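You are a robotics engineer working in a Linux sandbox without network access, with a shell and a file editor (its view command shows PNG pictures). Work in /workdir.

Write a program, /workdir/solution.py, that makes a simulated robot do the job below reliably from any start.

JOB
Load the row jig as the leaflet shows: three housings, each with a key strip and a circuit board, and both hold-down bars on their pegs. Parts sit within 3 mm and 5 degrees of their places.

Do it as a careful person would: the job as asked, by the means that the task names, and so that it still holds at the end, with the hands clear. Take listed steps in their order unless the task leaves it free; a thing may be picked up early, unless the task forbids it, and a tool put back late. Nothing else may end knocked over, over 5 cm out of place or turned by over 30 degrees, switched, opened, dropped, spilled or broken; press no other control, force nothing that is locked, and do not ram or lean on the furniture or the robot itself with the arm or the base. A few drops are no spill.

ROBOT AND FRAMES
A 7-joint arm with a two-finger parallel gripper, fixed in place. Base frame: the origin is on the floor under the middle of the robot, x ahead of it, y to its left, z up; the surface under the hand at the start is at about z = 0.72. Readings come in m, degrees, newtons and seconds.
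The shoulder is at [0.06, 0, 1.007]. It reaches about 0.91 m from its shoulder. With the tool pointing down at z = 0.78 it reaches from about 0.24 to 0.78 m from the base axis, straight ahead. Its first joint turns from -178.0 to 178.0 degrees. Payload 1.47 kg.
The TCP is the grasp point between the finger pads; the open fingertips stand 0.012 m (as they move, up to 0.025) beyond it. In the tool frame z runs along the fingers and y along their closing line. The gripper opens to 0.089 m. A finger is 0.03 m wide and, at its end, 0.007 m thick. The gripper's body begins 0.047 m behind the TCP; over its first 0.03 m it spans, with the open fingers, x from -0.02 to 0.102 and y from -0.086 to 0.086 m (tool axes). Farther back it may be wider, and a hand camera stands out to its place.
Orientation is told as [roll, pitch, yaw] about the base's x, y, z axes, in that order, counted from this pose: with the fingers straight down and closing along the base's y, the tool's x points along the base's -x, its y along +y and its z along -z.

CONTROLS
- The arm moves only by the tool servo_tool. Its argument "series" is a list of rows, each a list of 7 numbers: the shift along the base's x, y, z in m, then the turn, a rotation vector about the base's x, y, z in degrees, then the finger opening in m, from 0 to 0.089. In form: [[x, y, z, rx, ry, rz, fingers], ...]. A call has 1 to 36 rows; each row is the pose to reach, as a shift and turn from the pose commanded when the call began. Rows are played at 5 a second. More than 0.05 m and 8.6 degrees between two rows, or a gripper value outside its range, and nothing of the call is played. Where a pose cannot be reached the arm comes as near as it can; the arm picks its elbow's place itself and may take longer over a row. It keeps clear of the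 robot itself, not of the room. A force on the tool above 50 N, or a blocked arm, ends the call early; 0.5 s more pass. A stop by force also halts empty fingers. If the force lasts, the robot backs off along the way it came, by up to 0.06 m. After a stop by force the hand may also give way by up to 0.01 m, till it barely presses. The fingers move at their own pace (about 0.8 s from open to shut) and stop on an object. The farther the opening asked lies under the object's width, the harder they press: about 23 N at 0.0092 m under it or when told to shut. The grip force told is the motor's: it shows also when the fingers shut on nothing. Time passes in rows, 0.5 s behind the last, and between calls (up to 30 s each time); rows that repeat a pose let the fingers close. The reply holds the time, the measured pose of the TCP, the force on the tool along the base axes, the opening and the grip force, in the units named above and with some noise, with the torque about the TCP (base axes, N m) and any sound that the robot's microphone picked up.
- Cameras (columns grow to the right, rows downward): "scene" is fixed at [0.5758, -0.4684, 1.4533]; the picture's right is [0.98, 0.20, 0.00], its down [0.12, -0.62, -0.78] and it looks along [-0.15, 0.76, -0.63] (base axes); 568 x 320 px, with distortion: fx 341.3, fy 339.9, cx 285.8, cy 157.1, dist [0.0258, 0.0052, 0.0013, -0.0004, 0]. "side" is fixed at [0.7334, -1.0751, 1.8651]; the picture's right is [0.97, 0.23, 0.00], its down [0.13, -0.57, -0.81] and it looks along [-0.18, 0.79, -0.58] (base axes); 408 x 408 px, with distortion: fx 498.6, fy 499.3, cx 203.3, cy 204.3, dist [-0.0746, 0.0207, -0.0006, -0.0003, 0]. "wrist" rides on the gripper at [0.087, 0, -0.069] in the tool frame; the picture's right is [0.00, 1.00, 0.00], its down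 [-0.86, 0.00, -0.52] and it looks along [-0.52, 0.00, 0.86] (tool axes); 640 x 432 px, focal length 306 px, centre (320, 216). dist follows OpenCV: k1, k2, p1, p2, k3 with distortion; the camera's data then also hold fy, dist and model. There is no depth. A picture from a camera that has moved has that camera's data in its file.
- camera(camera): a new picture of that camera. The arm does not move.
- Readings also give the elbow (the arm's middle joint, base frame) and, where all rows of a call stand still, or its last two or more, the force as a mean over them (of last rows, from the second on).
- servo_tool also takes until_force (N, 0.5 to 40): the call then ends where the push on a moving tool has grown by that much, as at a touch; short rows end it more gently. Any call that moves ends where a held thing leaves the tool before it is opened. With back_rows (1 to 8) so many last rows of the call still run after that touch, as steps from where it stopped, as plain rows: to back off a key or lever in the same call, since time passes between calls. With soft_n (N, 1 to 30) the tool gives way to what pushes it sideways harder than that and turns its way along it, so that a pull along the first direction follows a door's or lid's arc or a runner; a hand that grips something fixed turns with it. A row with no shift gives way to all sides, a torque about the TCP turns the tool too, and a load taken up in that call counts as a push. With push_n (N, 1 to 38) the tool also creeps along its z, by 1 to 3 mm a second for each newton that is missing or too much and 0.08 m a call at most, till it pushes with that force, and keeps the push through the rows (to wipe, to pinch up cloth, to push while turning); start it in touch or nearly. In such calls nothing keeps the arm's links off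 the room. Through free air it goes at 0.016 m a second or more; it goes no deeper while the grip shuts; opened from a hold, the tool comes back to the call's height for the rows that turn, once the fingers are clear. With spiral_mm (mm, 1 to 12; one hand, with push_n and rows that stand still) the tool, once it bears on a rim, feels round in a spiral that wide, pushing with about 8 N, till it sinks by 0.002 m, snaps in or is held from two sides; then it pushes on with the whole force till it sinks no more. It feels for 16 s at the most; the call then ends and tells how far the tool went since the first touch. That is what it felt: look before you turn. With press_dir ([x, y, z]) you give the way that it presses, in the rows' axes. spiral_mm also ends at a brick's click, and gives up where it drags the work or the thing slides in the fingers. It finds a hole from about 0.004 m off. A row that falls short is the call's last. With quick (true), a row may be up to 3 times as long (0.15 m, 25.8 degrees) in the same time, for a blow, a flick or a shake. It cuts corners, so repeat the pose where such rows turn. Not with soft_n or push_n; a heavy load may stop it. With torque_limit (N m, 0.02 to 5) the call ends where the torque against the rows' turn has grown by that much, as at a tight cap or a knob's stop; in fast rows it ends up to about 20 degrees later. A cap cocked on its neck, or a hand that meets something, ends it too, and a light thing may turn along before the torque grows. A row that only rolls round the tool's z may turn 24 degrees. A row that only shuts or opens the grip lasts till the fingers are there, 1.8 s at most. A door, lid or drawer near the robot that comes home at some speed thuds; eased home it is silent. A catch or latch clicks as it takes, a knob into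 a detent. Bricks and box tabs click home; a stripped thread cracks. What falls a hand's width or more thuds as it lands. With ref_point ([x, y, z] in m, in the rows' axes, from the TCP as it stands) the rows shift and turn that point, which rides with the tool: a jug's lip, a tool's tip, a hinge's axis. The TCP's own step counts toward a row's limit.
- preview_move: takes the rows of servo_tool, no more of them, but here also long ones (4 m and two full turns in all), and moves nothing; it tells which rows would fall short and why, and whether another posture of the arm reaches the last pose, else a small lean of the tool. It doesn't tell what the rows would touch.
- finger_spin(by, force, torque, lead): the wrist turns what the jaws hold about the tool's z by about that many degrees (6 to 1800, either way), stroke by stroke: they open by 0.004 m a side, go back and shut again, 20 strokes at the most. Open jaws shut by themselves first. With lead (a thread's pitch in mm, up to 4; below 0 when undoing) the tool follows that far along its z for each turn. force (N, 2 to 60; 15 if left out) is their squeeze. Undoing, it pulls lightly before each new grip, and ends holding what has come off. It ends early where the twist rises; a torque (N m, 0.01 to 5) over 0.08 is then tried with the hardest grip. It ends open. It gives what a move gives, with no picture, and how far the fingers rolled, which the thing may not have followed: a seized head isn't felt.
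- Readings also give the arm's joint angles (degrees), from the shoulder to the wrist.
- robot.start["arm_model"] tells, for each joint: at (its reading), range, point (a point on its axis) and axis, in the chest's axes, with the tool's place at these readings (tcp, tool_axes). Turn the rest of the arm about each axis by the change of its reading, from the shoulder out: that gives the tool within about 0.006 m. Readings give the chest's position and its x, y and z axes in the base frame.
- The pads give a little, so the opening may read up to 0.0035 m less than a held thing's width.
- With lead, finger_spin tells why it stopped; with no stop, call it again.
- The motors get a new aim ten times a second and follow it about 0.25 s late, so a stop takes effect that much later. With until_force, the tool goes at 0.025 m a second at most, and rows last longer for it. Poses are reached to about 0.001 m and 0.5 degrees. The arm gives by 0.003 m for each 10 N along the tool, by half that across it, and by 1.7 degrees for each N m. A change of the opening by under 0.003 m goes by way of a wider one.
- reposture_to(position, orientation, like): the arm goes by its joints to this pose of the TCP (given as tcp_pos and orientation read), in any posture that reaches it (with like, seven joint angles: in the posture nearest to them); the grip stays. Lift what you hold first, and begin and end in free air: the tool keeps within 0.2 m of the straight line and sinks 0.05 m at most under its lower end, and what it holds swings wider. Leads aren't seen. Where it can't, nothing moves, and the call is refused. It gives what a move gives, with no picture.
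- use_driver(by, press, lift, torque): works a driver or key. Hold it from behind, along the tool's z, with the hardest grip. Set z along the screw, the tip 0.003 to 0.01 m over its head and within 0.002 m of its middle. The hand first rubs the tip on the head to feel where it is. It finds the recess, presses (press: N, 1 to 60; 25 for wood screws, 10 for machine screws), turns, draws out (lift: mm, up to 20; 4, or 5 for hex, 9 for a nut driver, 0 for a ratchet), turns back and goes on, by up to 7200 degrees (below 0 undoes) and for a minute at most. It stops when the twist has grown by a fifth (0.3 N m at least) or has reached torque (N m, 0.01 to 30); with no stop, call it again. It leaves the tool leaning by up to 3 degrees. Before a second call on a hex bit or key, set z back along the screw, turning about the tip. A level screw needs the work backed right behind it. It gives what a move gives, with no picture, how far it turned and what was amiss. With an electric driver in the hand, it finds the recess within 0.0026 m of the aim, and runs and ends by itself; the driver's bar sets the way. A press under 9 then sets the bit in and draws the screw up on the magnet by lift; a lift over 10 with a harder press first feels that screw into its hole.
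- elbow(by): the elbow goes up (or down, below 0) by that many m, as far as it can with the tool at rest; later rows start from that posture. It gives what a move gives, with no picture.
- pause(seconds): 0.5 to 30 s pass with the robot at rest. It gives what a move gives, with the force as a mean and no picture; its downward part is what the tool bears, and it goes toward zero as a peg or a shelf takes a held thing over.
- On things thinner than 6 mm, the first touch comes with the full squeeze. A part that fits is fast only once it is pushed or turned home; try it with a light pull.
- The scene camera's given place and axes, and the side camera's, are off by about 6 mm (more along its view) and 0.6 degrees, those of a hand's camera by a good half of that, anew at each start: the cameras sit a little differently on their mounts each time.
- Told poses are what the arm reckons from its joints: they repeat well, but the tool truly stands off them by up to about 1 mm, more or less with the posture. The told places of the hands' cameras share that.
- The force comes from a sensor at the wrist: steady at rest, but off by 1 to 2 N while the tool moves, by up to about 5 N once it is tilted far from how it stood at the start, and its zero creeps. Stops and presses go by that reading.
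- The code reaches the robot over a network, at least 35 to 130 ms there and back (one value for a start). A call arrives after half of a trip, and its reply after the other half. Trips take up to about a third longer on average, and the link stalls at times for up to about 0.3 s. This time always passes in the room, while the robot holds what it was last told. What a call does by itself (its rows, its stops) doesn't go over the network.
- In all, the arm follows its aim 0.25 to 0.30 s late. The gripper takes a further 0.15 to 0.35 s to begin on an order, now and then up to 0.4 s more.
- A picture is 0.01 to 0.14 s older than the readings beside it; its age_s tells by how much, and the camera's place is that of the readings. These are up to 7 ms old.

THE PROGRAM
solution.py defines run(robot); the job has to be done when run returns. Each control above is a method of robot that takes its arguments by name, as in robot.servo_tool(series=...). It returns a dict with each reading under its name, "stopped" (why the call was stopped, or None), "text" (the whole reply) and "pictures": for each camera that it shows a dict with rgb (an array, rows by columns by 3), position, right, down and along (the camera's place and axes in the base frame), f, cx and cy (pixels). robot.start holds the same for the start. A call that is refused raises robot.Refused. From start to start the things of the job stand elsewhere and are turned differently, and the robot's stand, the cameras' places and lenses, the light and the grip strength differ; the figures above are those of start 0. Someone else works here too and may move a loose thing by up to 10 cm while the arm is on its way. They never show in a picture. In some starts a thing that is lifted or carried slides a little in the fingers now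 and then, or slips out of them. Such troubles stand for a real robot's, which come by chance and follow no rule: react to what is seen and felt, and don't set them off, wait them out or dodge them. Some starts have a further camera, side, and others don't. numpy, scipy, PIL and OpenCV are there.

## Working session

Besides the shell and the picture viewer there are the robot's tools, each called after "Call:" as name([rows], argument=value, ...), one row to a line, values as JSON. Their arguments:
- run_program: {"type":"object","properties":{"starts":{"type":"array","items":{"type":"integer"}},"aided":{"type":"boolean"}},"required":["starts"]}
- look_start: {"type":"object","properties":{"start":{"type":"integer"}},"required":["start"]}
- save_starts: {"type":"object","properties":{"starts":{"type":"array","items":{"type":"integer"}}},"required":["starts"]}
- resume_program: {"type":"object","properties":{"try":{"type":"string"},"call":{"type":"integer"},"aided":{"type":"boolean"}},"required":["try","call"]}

Start 0 reads:
time_s: 0.0
tcp_pos: [0.144, 0.3913, 1.0228]
orientation: [-0.1, 0.0, 0.0]
contact_force: [0.0, 0.0, 0.0]
wrist_torque: [0.0, 0.0, 0.0]
opening: 0.0888
finger_force: 0.1
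joint angles: [77.6, -14.9, 0.2, 123.2, 0.1, 71.8, -102.2]
elbow: [0.0539, -0.024, 1.304]
chest position: [-0.0, -0.0, 1.0071]
chest axes: [[1.0, -0.0002, 0.0], [0.0002, 1.0, 0.0], [0.0, 0.0, 1.0]]
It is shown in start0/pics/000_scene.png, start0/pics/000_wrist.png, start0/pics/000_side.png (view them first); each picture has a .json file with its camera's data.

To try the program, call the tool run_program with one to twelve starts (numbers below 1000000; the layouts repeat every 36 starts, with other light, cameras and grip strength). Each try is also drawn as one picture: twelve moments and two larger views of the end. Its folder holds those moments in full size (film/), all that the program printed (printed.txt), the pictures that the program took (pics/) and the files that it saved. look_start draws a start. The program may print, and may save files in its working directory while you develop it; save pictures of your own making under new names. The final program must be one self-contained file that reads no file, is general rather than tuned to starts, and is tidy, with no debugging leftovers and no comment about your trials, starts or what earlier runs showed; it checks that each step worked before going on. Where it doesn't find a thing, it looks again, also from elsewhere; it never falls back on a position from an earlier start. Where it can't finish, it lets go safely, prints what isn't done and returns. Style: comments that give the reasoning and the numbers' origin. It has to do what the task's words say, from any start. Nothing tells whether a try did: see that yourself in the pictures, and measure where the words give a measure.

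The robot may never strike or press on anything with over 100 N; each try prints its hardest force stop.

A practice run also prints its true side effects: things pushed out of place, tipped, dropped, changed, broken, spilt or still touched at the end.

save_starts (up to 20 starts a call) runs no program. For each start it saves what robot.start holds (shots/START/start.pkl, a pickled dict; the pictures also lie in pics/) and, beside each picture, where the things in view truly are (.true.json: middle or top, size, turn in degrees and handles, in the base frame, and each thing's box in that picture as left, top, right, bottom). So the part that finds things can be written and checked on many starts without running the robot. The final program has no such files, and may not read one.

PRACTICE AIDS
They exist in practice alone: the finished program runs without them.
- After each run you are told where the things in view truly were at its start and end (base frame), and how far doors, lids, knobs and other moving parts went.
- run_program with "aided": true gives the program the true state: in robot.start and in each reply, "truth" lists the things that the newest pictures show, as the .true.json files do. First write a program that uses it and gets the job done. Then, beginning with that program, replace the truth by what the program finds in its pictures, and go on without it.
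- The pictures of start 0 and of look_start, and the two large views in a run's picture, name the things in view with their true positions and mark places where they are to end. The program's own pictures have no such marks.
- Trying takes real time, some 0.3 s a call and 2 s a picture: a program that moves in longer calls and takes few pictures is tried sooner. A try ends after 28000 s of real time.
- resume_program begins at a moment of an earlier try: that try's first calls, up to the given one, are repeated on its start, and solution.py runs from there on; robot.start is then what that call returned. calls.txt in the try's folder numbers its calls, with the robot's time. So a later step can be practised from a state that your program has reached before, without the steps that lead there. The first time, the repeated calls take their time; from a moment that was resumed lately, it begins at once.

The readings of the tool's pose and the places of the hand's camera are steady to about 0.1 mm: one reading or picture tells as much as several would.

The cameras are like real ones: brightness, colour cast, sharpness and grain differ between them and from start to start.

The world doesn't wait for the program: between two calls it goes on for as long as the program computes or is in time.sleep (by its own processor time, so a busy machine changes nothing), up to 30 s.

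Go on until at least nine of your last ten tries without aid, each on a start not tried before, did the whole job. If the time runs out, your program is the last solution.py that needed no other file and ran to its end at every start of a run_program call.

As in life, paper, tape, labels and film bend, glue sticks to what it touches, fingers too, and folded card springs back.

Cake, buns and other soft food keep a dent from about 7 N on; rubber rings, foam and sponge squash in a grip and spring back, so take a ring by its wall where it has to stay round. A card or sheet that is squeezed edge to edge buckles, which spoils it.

```bash
cd /workdir; ls -laR . | head -50; cat start0/pics/*.json; nproc; free -g; python3 -c "import cv2, scipy, numpy; print(cv2.__version__, scipy.__version__, numpy.__version__)"; python3 --version
```

```text
.:
total 16
drwxr-xr-x  4 agent agent 4096 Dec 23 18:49 .
drwxr-xr-x 22 root  root  4096 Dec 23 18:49 ..
drwxr-xr-x  2 agent agent 4096 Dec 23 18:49 pics
drwxr-xr-x  3 agent agent 4096 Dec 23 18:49 start0

./pics:
total 8
drwxr-xr-x 2 agent agent 4096 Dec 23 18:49 .
drwxr-xr-x 4 agent agent 4096 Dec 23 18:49 ..

./start0:
total 12
drwxr-xr-x 3 agent agent 4096 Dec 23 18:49 .
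drwxr-xr-x 4 agent agent 4096 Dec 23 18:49 ..
drwxr-xr-x 2 agent agent 4096 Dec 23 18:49 pics

./start0/pics:
total 880
drwxr-xr-x 2 agent agent   4096 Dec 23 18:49 .
drwxr-xr-x 3 agent agent   4096 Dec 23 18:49 ..
-rw-r--r-- 1 agent agent    276 Jan  1  1970 000_scene.json
-rw-r--r-- 1 agent agent 255037 Jan  1  1970 000_scene.png
-rw-r--r-- 1 agent agent    278 Jan  1  1970 000_side.json
-rw-r--r-- 1 agent agent 251775 Jan  1  1970 000_side.png
-rw-r--r-- 1 agent agent    197 Jan  1  1970 000_wrist.json
-rw-r--r-- 1 agent agent 367790 Jan  1  1970 000_wrist.png
{"position": [0.5758, -0.4684, 1.4533], "right": [0.9805, 0.1964, 0.0], "down": [0.1241, -0.6195, -0.7752], "along": [-0.1523, 0.7601, -0.6318], "f": 341.3, "cx": 285.8, "cy": 157.1, "fy": 339.9, "dist": [0.0258, 0.0052, 0.0013, -0.0004, 0], "model": "radial", "age_s": 0.037}{"position": [0.7334, -1.0751, 1.8651], "right": [0.9743, 0.2252, 0.0], "down": [0.1314, -0.5685, -0.8122], "along": [-0.1829, 0.7913, -0.5834], "f": 498.6, "cx": 203.3, "cy": 204.3, "fy": 499.3, "dist": [-0.0746, 0.0207, -0.0006, -0.0003, 0], "model": "radial", "age_s": 0.036}{"position": [0.0574, 0.3911, 1.0924], "right": [-0.0007, 1.0, -0.0029], "down": [0.8562, 0.0021, 0.5165], "along": [0.5165, -0.0021, -0.8562], "f": 305.7, "cx": 320.0, "cy": 216.0, "age_s": 0.021}2
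               total        used        free      shared  buff/cache   available
Mem:               3           0           3           0           0           3
Swap:              0           0           0
4.12.0 1.16.1 2.3.5
Python 3.13.15
```

View /workdir/start0/pics/000_scene.png

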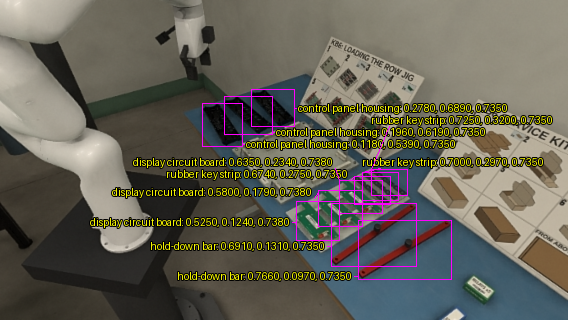

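View /workdir/start0/pics/000_wrist.png

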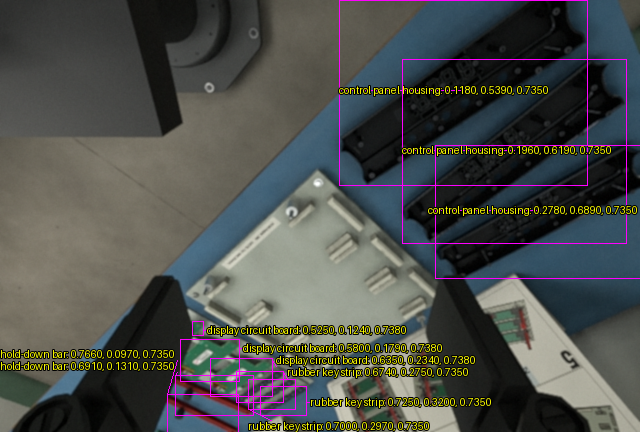

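View /workdir/start0/pics/000_side.png

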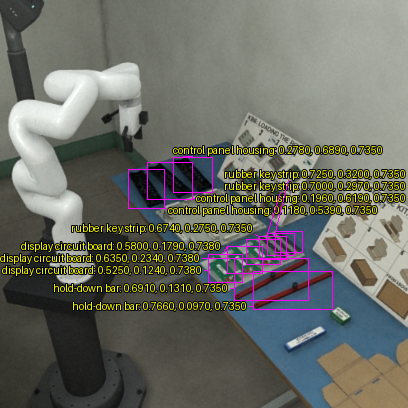

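Call:
save_starts(starts=[0,1,2,3,4,5,6,7,8,9,10,11,12,13,14,15,16,17,18,19])

```text
shots/0: start.pkl, pics/000_scene.true.json, pics/000_wrist.true.json, pics/000_side.true.json
shots/1: start.pkl, pics/000_scene.true.json, pics/000_wrist.true.json, pics/000_side.true.json
shots/2: start.pkl, pics/000_scene.true.json, pics/000_wrist.true.json, pics/000_side.true.json
shots/3: start.pkl, pics/000_scene.true.json, pics/000_wrist.true.json, pics/000_side.true.json
shots/4: start.pkl, pics/000_scene.true.json, pics/000_wrist.true.json, pics/000_side.true.json
shots/5: start.pkl, pics/000_scene.true.json, pics/000_wrist.true.json, pics/000_side.true.json
shots/6: start.pkl, pics/000_scene.true.json, pics/000_wrist.true.json, pics/000_side.true.json
shots/7: start.pkl, pics/000_scene.true.json, pics/000_wrist.true.json, pics/000_side.true.json
shots/8: start.pkl, pics/000_scene.true.json, pics/000_wrist.true.json, pics/000_side.true.json
shots/9: start.pkl, pics/000_scene.true.json, pics/000_wrist.true.json, pics/000_side.true.json
shots/10: start.pkl, pics/000_scene.true.json, pics/000_wrist.true.json, pics/000_side.true.json
shots/11: start.pkl, pics/000_scene.true.json, pics/000_wrist.true.json, pics/000_side.true.json
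shots/12: start.pkl, pics/000_scene.true.json, pics/000_wrist.true.json, pics/000_side.true.json
shots/13: start.pkl, pics/000_scene.true.json, pics/000_wrist.true.json, pics/000_side.true.json
shots/14: start.pkl, pics/000_scene.true.json, pics/000_wrist.true.json, pics/000_side.true.json
shots/15: start.pkl, pics/000_scene.true.json, pics/000_wrist.true.json, pics/000_side.true.json
shots/16: start.pkl, pics/000_scene.true.json, pics/000_wrist.true.json, pics/000_side.true.json
shots/17: start.pkl, pics/000_scene.true.json, pics/000_wrist.true.json, pics/000_side.true.json
shots/18: start.pkl, pics/000_scene.true.json, pics/000_wrist.true.json, pics/000_side.true.json
shots/19: start.pkl, pics/000_scene.true.json, pics/000_wrist.true.json, pics/000_side.true.json
```

Call:
look_start(start=1)

```text
time_s: 0.0
tcp_pos: [0.3121, 0.2454, 1.0071]
orientation: [0.0, 0.0, -0.1]
contact_force: [0.0, 0.0, 0.0]
wrist_torque: [0.0, 0.0, 0.0]
opening: 0.0888
finger_force: 0.2
joint angles: [44.1, -24.3, 0.2, 133.9, 0.1, 70.4, -135.8]
elbow: [0.0079, -0.0499, 1.2962]
chest position: [-0.0002, 0.0002, 1.0069]
chest axes: [[1.0, -0.0002, 0.0], [0.0002, 1.0, 0.0], [0.0, 0.0, 1.0]]
pictures: runs/002_start1/pics/000_scene.png, runs/002_start1/pics/000_wrist.png, runs/002_start1/pics/000_side.png
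```

```bash
cd /workdir; ls -R shots/0 runs; cat shots/0/pics/000_scene.true.json; echo; python3 -c "
import pickle
s=pickle.load(open('shots/0/start.pkl','rb'))
for k,v in s.items():
    if k!='pictures': print(k,':',v)
for k,v in s['pictures'].items():
    print(k,{a:(b if a!='rgb' else b.shape) for a,b in v.items()})
"
```

```text
runs:
002_start1

runs/002_start1:
pics

runs/002_start1/pics:
000_scene.json
000_scene.png
000_side.json
000_side.png
000_wrist.json
000_wrist.png

shots/0:
pics
start.pkl

shots/0/pics:
000_scene.json
000_scene.png
000_scene.true.json
000_side.json
000_side.png
000_side.true.json
000_wrist.json
000_wrist.png
000_wrist.true.json
{"time_s": 0.0, "things": [{"name": "control panel housing", "centre": [0.118, 0.539, 0.735], "size": [0.264, 0.07, 0.03], "yaw": -53.0, "tilt": 0, "foot_top_z": [0.72, 0.75], "box": [202, 103, 242, 146]}, {"name": "rubber key strip", "centre": [0.674, 0.275, 0.735], "size": [0.131, 0.016, 0.009], "yaw": -44.0, "tilt": 0, "foot_top_z": [0.731, 0.74], "box": [354, 176, 390, 204]}, {"name": "display circuit board", "centre": [0.525, 0.124, 0.738], "size": [0.148, 0.059, 0.011], "yaw": -46.0, "tilt": 0, "foot_top_z": [0.733, 0.744], "box": [296, 201, 339, 240]}, {"name": "control panel housing", "centre": [0.196, 0.619, 0.735], "size": [0.264, 0.07, 0.03], "yaw": -44.0, "tilt": 0, "foot_top_z": [0.72, 0.75], "box": [224, 96, 272, 134]}, {"name": "rubber key strip", "centre": [0.7, 0.297, 0.735], "size": [0.131, 0.016, 0.009], "yaw": -46.0, "tilt": 0, "foot_top_z": [0.731, 0.74], "box": [362, 172, 398, 200]}, {"name": "display circuit board", "centre": [0.58, 0.179, 0.738], "size": [0.148, 0.059, 0.011], "yaw": -44.0, "tilt": 0, "foot_top_z": [0.733, 0.744], "box": [318, 190, 362, 226]}, {"name": "control panel housing",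 "centre": [0.278, 0.689, 0.735], "size": [0.264, 0.07, 0.03], "yaw": -51.0, "tilt": 0, "foot_top_z": [0.72, 0.75], "box": [251, 89, 294, 126]}, {"name": "rubber key strip", "centre": [0.725, 0.32, 0.735], "size": [0.131, 0.016, 0.009], "yaw": -45.0, "tilt": 0, "foot_top_z": [0.731, 0.74], "box": [371, 169, 407, 195]}, {"name": "display circuit board", "centre": [0.635, 0.234, 0.738], "size": [0.148, 0.059, 0.011], "yaw": -46.0, "tilt": 0, "foot_top_z": [0.733, 0.744], "box": [339, 180, 382, 213]}, {"name": "hold-down bar", "centre": [0.691, 0.131, 0.735], "size": [0.018, 0.304, 0.03], "yaw": -42.0, "tilt": 0, "foot_top_z": [0.72, 0.75], "box": [331, 203, 416, 266]}, {"name": "hold-down bar", "centre": [0.766, 0.097, 0.735], "size": [0.018, 0.304, 0.03], "yaw": 132.0, "tilt": 0, "foot_top_z": [0.72, 0.75], "box": [358, 220, 451, 279]}]}
stopped : None
text : time_s: 0.0
tcp_pos: [0.144, 0.3913, 1.0228]
orientation: [-0.1, 0.0, 0.0]
contact_force: [0.0, 0.0, 0.0]
wrist_torque: [0.0, 0.0, 0.0]
opening: 0.0888
finger_force: 0.1
joint angles: [77.6, -14.9, 0.2, 123.2, 0.1, 71.8, -102.2]
elbow: [0.0539, -0.024, 1.304]
chest position: [-0.0, -0.0, 1.0071]
chest axes: [[1.0, -0.0002, 0.0], [0.0002, 1.0, 0.0], [0.0, 0.0, 1.0]]
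time_s : 0.0
tcp_pos : [0.144, 0.3913, 1.0228]
orientation : [-0.1, 0.0, 0.0]
contact_force : [0.0, 0.0, 0.0]
wrist_torque : [0.0, 0.0, 0.0]
opening : 0.0888
finger_force : 0.1
joint angles : [77.6, -14.9, 0.2, 123.2, 0.1, 71.8, -102.2]
elbow : [0.0539, -0.024, 1.304]
chest position : [-0.0, -0.0, 1.0071]
chest axes : [[1.0, -0.0002, 0.0], [0.0002, 1.0, 0.0], [0.0, 0.0, 1.0]]
arm_model : {'at': [77.62, -14.92, 0.24, 123.19, 0.05, 71.84, -102.19], 'range': [[-175.0, 175.0], [-116.0, 118.0], [-175.0, 175.0], [-3.0, 181.0], [-175.0, 175.0], [-95.0, 178.0], [-175.0, 175.0]], 'point': [[0.06, 0.0, 0.0], [0.06, 0.0, 0.0], [0.0438, -0.0737, 0.2831], [0.0545, -0.0241, 0.2966], [0.1281, 0.3176, 0.2629], [0.1281, 0.3176, 0.2629], [0.1441, 0.3917, 0.1657]], 'axis': [[0.0, 0.0, 1.0], [-0.9768, 0.2144, 0.0], [-0.0552, -0.2515, 0.9663], [-0.9776, 0.2105, -0.0011], [0.2002, 0.9283, -0.3135], [-0.9775, 0.2107, -0.0002], [-0.0002, -0.0019, -1.0]], 'slides': [False, False, False, False, False, False, False], 'tcp': [0.144, 0.3914, 0.0159], 'tool_axes': [[-1.0, -0.0004, 0.0002], [-0.0004, 1.0, -0.0019], [-0.0002, -0.0019, -1.0]]}
scene {'position': array([ 0.5758, -0.4684,  1.4533]), 'right': array([0.9805, 0.1964, 0.    ]), 'down': array([ 0.1241, -0.6195, -0.7752]), 'along': array([-0.1523,  0.7601, -0.6318]), 'f': 341.3, 'cx': 285.8, 'cy': 157.1, 'fy': 339.9, 'dist': array([ 0.0258,  0.0052,  0.0013, -0.0004,  0.    ]), 'model': 'radial', 'age_s': 0.037, 'rgb': (320, 568, 3)}
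wrist {'position': array([0.0574, 0.3911, 1.0924]), 'right': array([-7.0e-04,  1.0e+00, -2.9e-03]), 'down': array([0.8562, 0.0021, 0.5165]), 'along': array([ 0.5165, -0.0021, -0.8562]), 'f': 305.7, 'cx': 320.0, 'cy': 216.0, 'age_s': 0.021, 'rgb': (432, 640, 3)}
side {'position': array([ 0.7334, -1.0751,  1.8651]), 'right': array([0.9743, 0.2252, 0.    ]), 'down': array([ 0.1314, -0.5685, -0.8122]), 'along': array([-0.1829,  0.7913, -0.5834]), 'f': 498.6, 'cx': 203.3, 'cy': 204.3, 'fy': 499.3, 'dist': array([-0.0746,  0.0207, -0.0006, -0.0003,  0.    ]), 'model': 'radial', 'age_s': 0.036, 'rgb': (408, 408, 3)}
```

Call:
save_starts(starts=[20,21,22,23,24,25,26,27,28,29,30,31,32,33,34,35])

```text
shots/20: start.pkl, pics/000_scene.true.json, pics/000_wrist.true.json, pics/000_side.true.json
shots/21: start.pkl, pics/000_scene.true.json, pics/000_wrist.true.json, pics/000_side.true.json
shots/22: start.pkl, pics/000_scene.true.json, pics/000_wrist.true.json, pics/000_side.true.json
shots/23: start.pkl, pics/000_scene.true.json, pics/000_wrist.true.json, pics/000_side.true.json
shots/24: start.pkl, pics/000_scene.true.json, pics/000_wrist.true.json, pics/000_side.true.json
shots/25: start.pkl, pics/000_scene.true.json, pics/000_wrist.true.json, pics/000_side.true.json
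shots/26: start.pkl, pics/000_scene.true.json, pics/000_wrist.true.json, pics/000_side.true.json
shots/27: start.pkl, pics/000_scene.true.json, pics/000_wrist.true.json, pics/000_side.true.json
shots/28: start.pkl, pics/000_scene.true.json, pics/000_wrist.true.json, pics/000_side.true.json
shots/29: start.pkl, pics/000_scene.true.json, pics/000_wrist.true.json, pics/000_side.true.json
shots/30: start.pkl, pics/000_scene.true.json, pics/000_wrist.true.json, pics/000_side.true.json
shots/31: start.pkl, pics/000_scene.true.json, pics/000_wrist.true.json, pics/000_side.true.json
shots/32: start.pkl, pics/000_scene.true.json, pics/000_wrist.true.json, pics/000_side.true.json
shots/33: start.pkl, pics/000_scene.true.json, pics/000_wrist.true.json, pics/000_side.true.json
shots/34: start.pkl, pics/000_scene.true.json, pics/000_wrist.true.json, pics/000_side.true.json
shots/35: start.pkl, pics/000_scene.true.json, pics/000_wrist.true.json, pics/000_side.true.json
```

```bash
cd /workdir; mkdir -p dev view; python3 -c "
import pickle,cv2,numpy as np,json
ims=[];w=[]
for i in range(36):
    s=pickle.load(open(f'shots/{i}/start.pkl','rb'))
    print(i,s['tcp_pos'],s['joint angles'],s['chest position'],list(s['pictures']),s['pictures']['scene']['rgb'].shape,s['pictures']['wrist']['rgb'].shape,s['pictures']['wrist']['f'],np.round(s['pictures']['scene']['position'],2))
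    a=cv2.resize(s['pictures']['scene']['rgb'],(568,320)); cv2.putText(a,str(i),(5,20),0,0.7,(255,255,0),2); ims.append(a)
    a=cv2.resize(s['pictures']['wrist']['rgb'],(568,384)); cv2.putText(a,str(i),(5,20),0,0.7,(255,255,0),2); w.append(a)
for k in range(3):
    cv2.imwrite(f'view/sc{k}.png',np.vstack([np.hstack(ims[k*12+r*3:k*12+r*3+3]) for r in range(4)])[...,::-1])
    cv2.imwrite(f'view/wr{k}.png',np.vstack([np.hstack(w[k*12+r*3:k*12+r*3+3]) for r in range(4)])[...,::-1])
"
```

```text
0 [0.144, 0.3913, 1.0228] [77.6, -14.9, 0.2, 123.2, 0.1, 71.8, -102.2] [-0.0, -0.0, 1.0071] ['scene', 'wrist', 'side'] (320, 568, 3) (432, 640, 3) 305.7 [ 0.58 -0.47  1.45]
1 [0.3121, 0.2454, 1.0071] [44.1, -24.3, 0.2, 133.9, 0.1, 70.4, -135.8] [-0.0002, 0.0002, 1.0069] ['scene', 'wrist', 'side'] (320, 568, 3) (432, 640, 3) 305.7 [ 0.67 -0.51  1.5 ]
2 [0.1893, 0.3105, 0.9764] [68.5, -26.5, -0.9, 140.6, -0.5, 65.9, -112.2] [0.0001, -0.0, 1.0068] ['scene', 'wrist', 'side'] (320, 568, 3) (432, 640, 3) 305.7 [ 0.5  -0.39  1.6 ]
3 [0.4064, 0.3462, 1.0825] [43.4, 2.3, 1.6, 95.3, -0.1, 82.4, -134.9] [0.0, -0.0001, 1.007] ['scene', 'wrist', 'side'] (320, 568, 3) (432, 640, 3) 305.7 [ 0.36 -0.46  1.49]
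4 [0.4497, 0.0818, 0.9769] [89.7, -39.8, -63.9, 127.5, -36.4, 75.8, -137.6] [0.0, 0.0, 1.0069] ['scene', 'wrist', 'side'] (320, 568, 3) (432, 640, 3) 305.7 [-0.09  0.67  1.46]
5 [0.4566, 0.0752, 1.0659] [91.7, -39.4, -58.7, 113.7, -32.8, 89.5, -139.6] [-0.0, 0.0002, 1.0072] ['scene', 'wrist', 'side'] (320, 568, 3) (432, 640, 3) 305.7 [-0.46  0.53  1.46]
6 [0.4354, -0.3087, 1.0423] [-37.1, 1.3, -2.3, 103.0, 0.1, 75.8, 140.5] [0.0001, -0.0001, 1.007] ['scene', 'wrist', 'side'] (320, 568, 3) (432, 640, 3) 305.7 [0.09 0.73 1.47]
7 [0.4559, 0.0795, 0.9997] [92.9, -42.5, -63.7, 123.3, -37.8, 81.2, -136.4] [-0.0, 0.0, 1.0071] ['scene', 'wrist', 'side'] (320, 568, 3) (432, 640, 3) 305.7 [-0.27  0.41  1.68]
8 [0.3914, 0.0135, 1.0745] [56.1, -39.3, -37.5, 124.9, -22.7, 88.3, -153.8] [0.0, 0.0, 1.0071] ['scene', 'wrist', 'side'] (320, 568, 3) (432, 640, 3) 305.7 [-0.32  0.56  1.6 ]
9 [0.2626, 0.2834, 0.9755] [52.6, -24.0, 1.7, 138.8, 0.7, 65.1, -126.2] [-0.0, -0.0001, 1.0071] ['scene', 'wrist', 'side'] (320, 568, 3) (432, 640, 3) 305.7 [ 0.83 -0.46  1.46]
10 [0.1526, 0.4988, 1.0244] [79.5, 5.5, 0.0, 100.9, 0.0, 73.5, -100.4] [0.0001, -0.0001, 1.0071] ['scene', 'wrist', 'side'] (320, 568, 3) (432, 640, 3) 305.7 [ 0.5  -0.41  1.55]
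11 [0.4173, -0.3327, 1.0767] [-71.5, 2.2, 29.2, 96.6, -1.1, 81.5, 137.9] [0.0001, 0.0, 1.0069] ['scene', 'wrist', 'side'] (320, 568, 3) (432, 640, 3) 305.7 [-0.16 -0.7   1.54]
12 [0.4625, -0.0195, 0.9789] [84.3, 61.6, -114.7, 123.9, 53.1, 92.3, 133.2] [0.0, -0.0001, 1.007] ['scene', 'wrist', 'side'] (320, 568, 3) (432, 640, 3) 305.7 [-0.52  0.52  1.51]
13 [0.4073, 0.2206, 1.0777] [49.2, -13.7, -14.6, 112.6, -3.5, 80.6, -144.5] [-0.0001, 0.0001, 1.007] ['scene', 'wrist', 'side'] (320, 568, 3) (432, 640, 3) 305.7 [ 0.53 -0.54  1.56]
14 [0.4574, 0.2755, 0.9978] [29.1, 1.6, 5.8, 110.0, -0.2, 68.4, -145.1] [-0.0, 0.0, 1.007] ['scene', 'wrist', 'side'] (320, 568, 3) (432, 640, 3) 305.7 [-0.17  0.7   1.49]
15 [0.237, 0.3038, 1.048] [57.6, -24.8, 1.8, 127.6, 0.6, 77.3, -120.8] [0.0, 0.0, 1.0069] ['scene', 'wrist', 'side'] (320, 568, 3) (432, 640, 3) 305.7 [ 0.49 -0.5   1.51]
16 [0.4171, 0.0564, 1.0221] [82.4, -47.1, -53.4, 127.5, -36.0, 86.0, -137.1] [-0.0001, 0.0002, 1.0069] ['scene', 'wrist', 'side'] (320, 568, 3) (432, 640, 3) 305.7 [-0.58  0.43  1.45]
17 [0.3716, 0.124, 1.026] [67.9, -36.2, -35.8, 132.7, -20.6, 78.8, -138.1] [0.0001, -0.0, 1.0071] ['scene', 'wrist', 'side'] (320, 568, 3) (432, 640, 3) 305.7 [-0.45  0.61  1.45]
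18 [0.1517, 0.384, 0.9787] [77.2, -14.7, -0.6, 130.3, -0.2, 64.4, -103.2] [0.0001, 0.0001, 1.007] ['scene', 'wrist', 'side'] (320, 568, 3) (432, 640, 3) 305.7 [ 0.65 -0.42  1.66]
19 [0.1982, 0.4283, 1.017] [69.5, -5.3, 2.6, 114.6, 0.3, 70.7, -108.1] [0.0001, 0.0001, 1.0068] ['scene', 'wrist', 'side'] (320, 568, 3) (432, 640, 3) 305.7 [ 0.4  -0.56  1.54]
20 [0.4627, 0.266, 0.9753] [25.7, 2.3, 7.9, 112.9, -0.3, 65.0, -146.3] [-0.0001, 0.0002, 1.0068] ['scene', 'wrist', 'side'] (320, 568, 3) (432, 640, 3) 305.7 [0.01 0.81 1.41]
21 [0.2546, 0.3688, 1.0018] [62.4, -11.3, -0.2, 123.2, -0.1, 68.0, -117.8] [0.0002, 0.0, 1.0068] ['scene', 'wrist', 'side'] (320, 568, 3) (432, 640, 3) 305.7 [ 0.75 -0.8   1.73]
22 [0.4584, -0.0651, 1.0781] [-95.3, -43.9, 58.8, 111.1, 36.5, 94.3, 137.8] [0.0001, 0.0, 1.007] ['scene', 'wrist', 'side'] (320, 568, 3) (432, 640, 3) 305.7 [0.12 0.81 1.4 ]
23 [0.4342, 0.0387, 1.075] [82.0, -42.5, -52.4, 116.9, -32.4, 92.0, -143.0] [0.0001, -0.0001, 1.007] ['scene', 'wrist', 'side'] (320, 568, 3) (432, 640, 3) 305.7 [-0.53  0.63  1.9 ]
24 [0.303, 0.3635, 1.0608] [55.4, -8.2, 0.8, 110.4, 0.1, 77.8, -123.8] [-0.0, -0.0001, 1.007] ['scene', 'wrist', 'side'] (320, 568, 3) (432, 640, 3) 305.7 [ 0.74 -0.52  1.51]
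25 [0.4543, -0.0937, 1.0644] [-98.6, -43.9, 59.6, 113.4, 36.6, 91.8, 133.8] [0.0002, 0.0001, 1.0069] ['scene', 'wrist', 'side'] (320, 568, 3) (432, 640, 3) 305.7 [-0.34  0.62  1.51]
26 [0.4564, 0.0817, 1.0554] [92.5, -40.0, -59.3, 115.4, -33.4, 87.9, -138.4] [0.0002, -0.0001, 1.0069] ['scene', 'wrist', 'side'] (320, 568, 3) (432, 640, 3) 305.7 [-0.4   0.45  1.51]
27 [0.4616, -0.0374, 1.0002] [80.4, 62.1, -117.0, 121.1, 52.3, 95.7, 130.4] [0.0001, -0.0002, 1.0069] ['scene', 'wrist', 'side'] (320, 568, 3) (432, 640, 3) 305.7 [-0.69  0.71  1.65]
28 [0.4112, 0.2123, 1.0658] [59.2, -14.8, -24.4, 114.6, -6.2, 79.0, -143.3] [-0.0, 0.0, 1.007] ['scene', 'wrist', 'side'] (320, 568, 3) (432, 640, 3) 305.7 [-0.33  0.57  1.58]
29 [0.0431, 0.3809, 0.9987] [91.9, -18.1, 0.6, 130.1, 0.2, 68.0, -87.6] [-0.0, -0.0001, 1.0071] ['scene', 'wrist', 'side'] (320, 568, 3) (432, 640, 3) 305.7 [-0.25  0.68  1.64]
30 [0.3102, 0.3508, 1.0182] [54.1, -9.0, 0.4, 118.2, 0.1, 70.8, -125.5] [-0.0, 0.0001, 1.0069] ['scene', 'wrist', 'side'] (320, 568, 3) (432, 640, 3) 305.7 [ 0.56 -0.74  1.81]
31 [0.0902, 0.4438, 1.0295] [85.9, -6.6, 0.3, 113.8, 0.0, 72.7, -93.9] [0.0001, -0.0001, 1.0069] ['scene', 'wrist', 'side'] (320, 568, 3) (432, 640, 3) 305.7 [ 0.59 -0.27  1.73]
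32 [0.3999, 0.354, 1.0597] [44.8, 2.2, 1.4, 99.2, -0.1, 78.6, -133.8] [-0.0001, 0.0, 1.007] ['scene', 'wrist', 'side'] (320, 568, 3) (432, 640, 3) 305.7 [-0.23  0.6   1.6 ]
33 [0.4468, 0.2926, 1.0082] [32.2, 1.5, 5.0, 108.3, -0.1, 70.1, -142.8] [0.0001, 0.0001, 1.0071] ['scene', 'wrist', 'side'] (320, 568, 3) (432, 640, 3) 305.7 [ 0.58 -0.37  1.66]
34 [0.2533, 0.3332, 1.0226] [58.1, -18.0, 1.6, 126.0, 0.4, 71.9, -120.4] [-0.0, 0.0, 1.0069] ['scene', 'wrist', 'side'] (320, 568, 3) (432, 640, 3) 305.7 [-0.43  0.52  1.64]
35 [0.3979, 0.2074, 1.0503] [56.8, -17.5, -21.8, 119.7, -6.5, 76.7, -142.5] [-0.0, 0.0001, 1.0069] ['scene', 'wrist', 'side'] (320, 568, 3) (432, 640, 3) 305.7 [-0.45  0.46  1.55]
```

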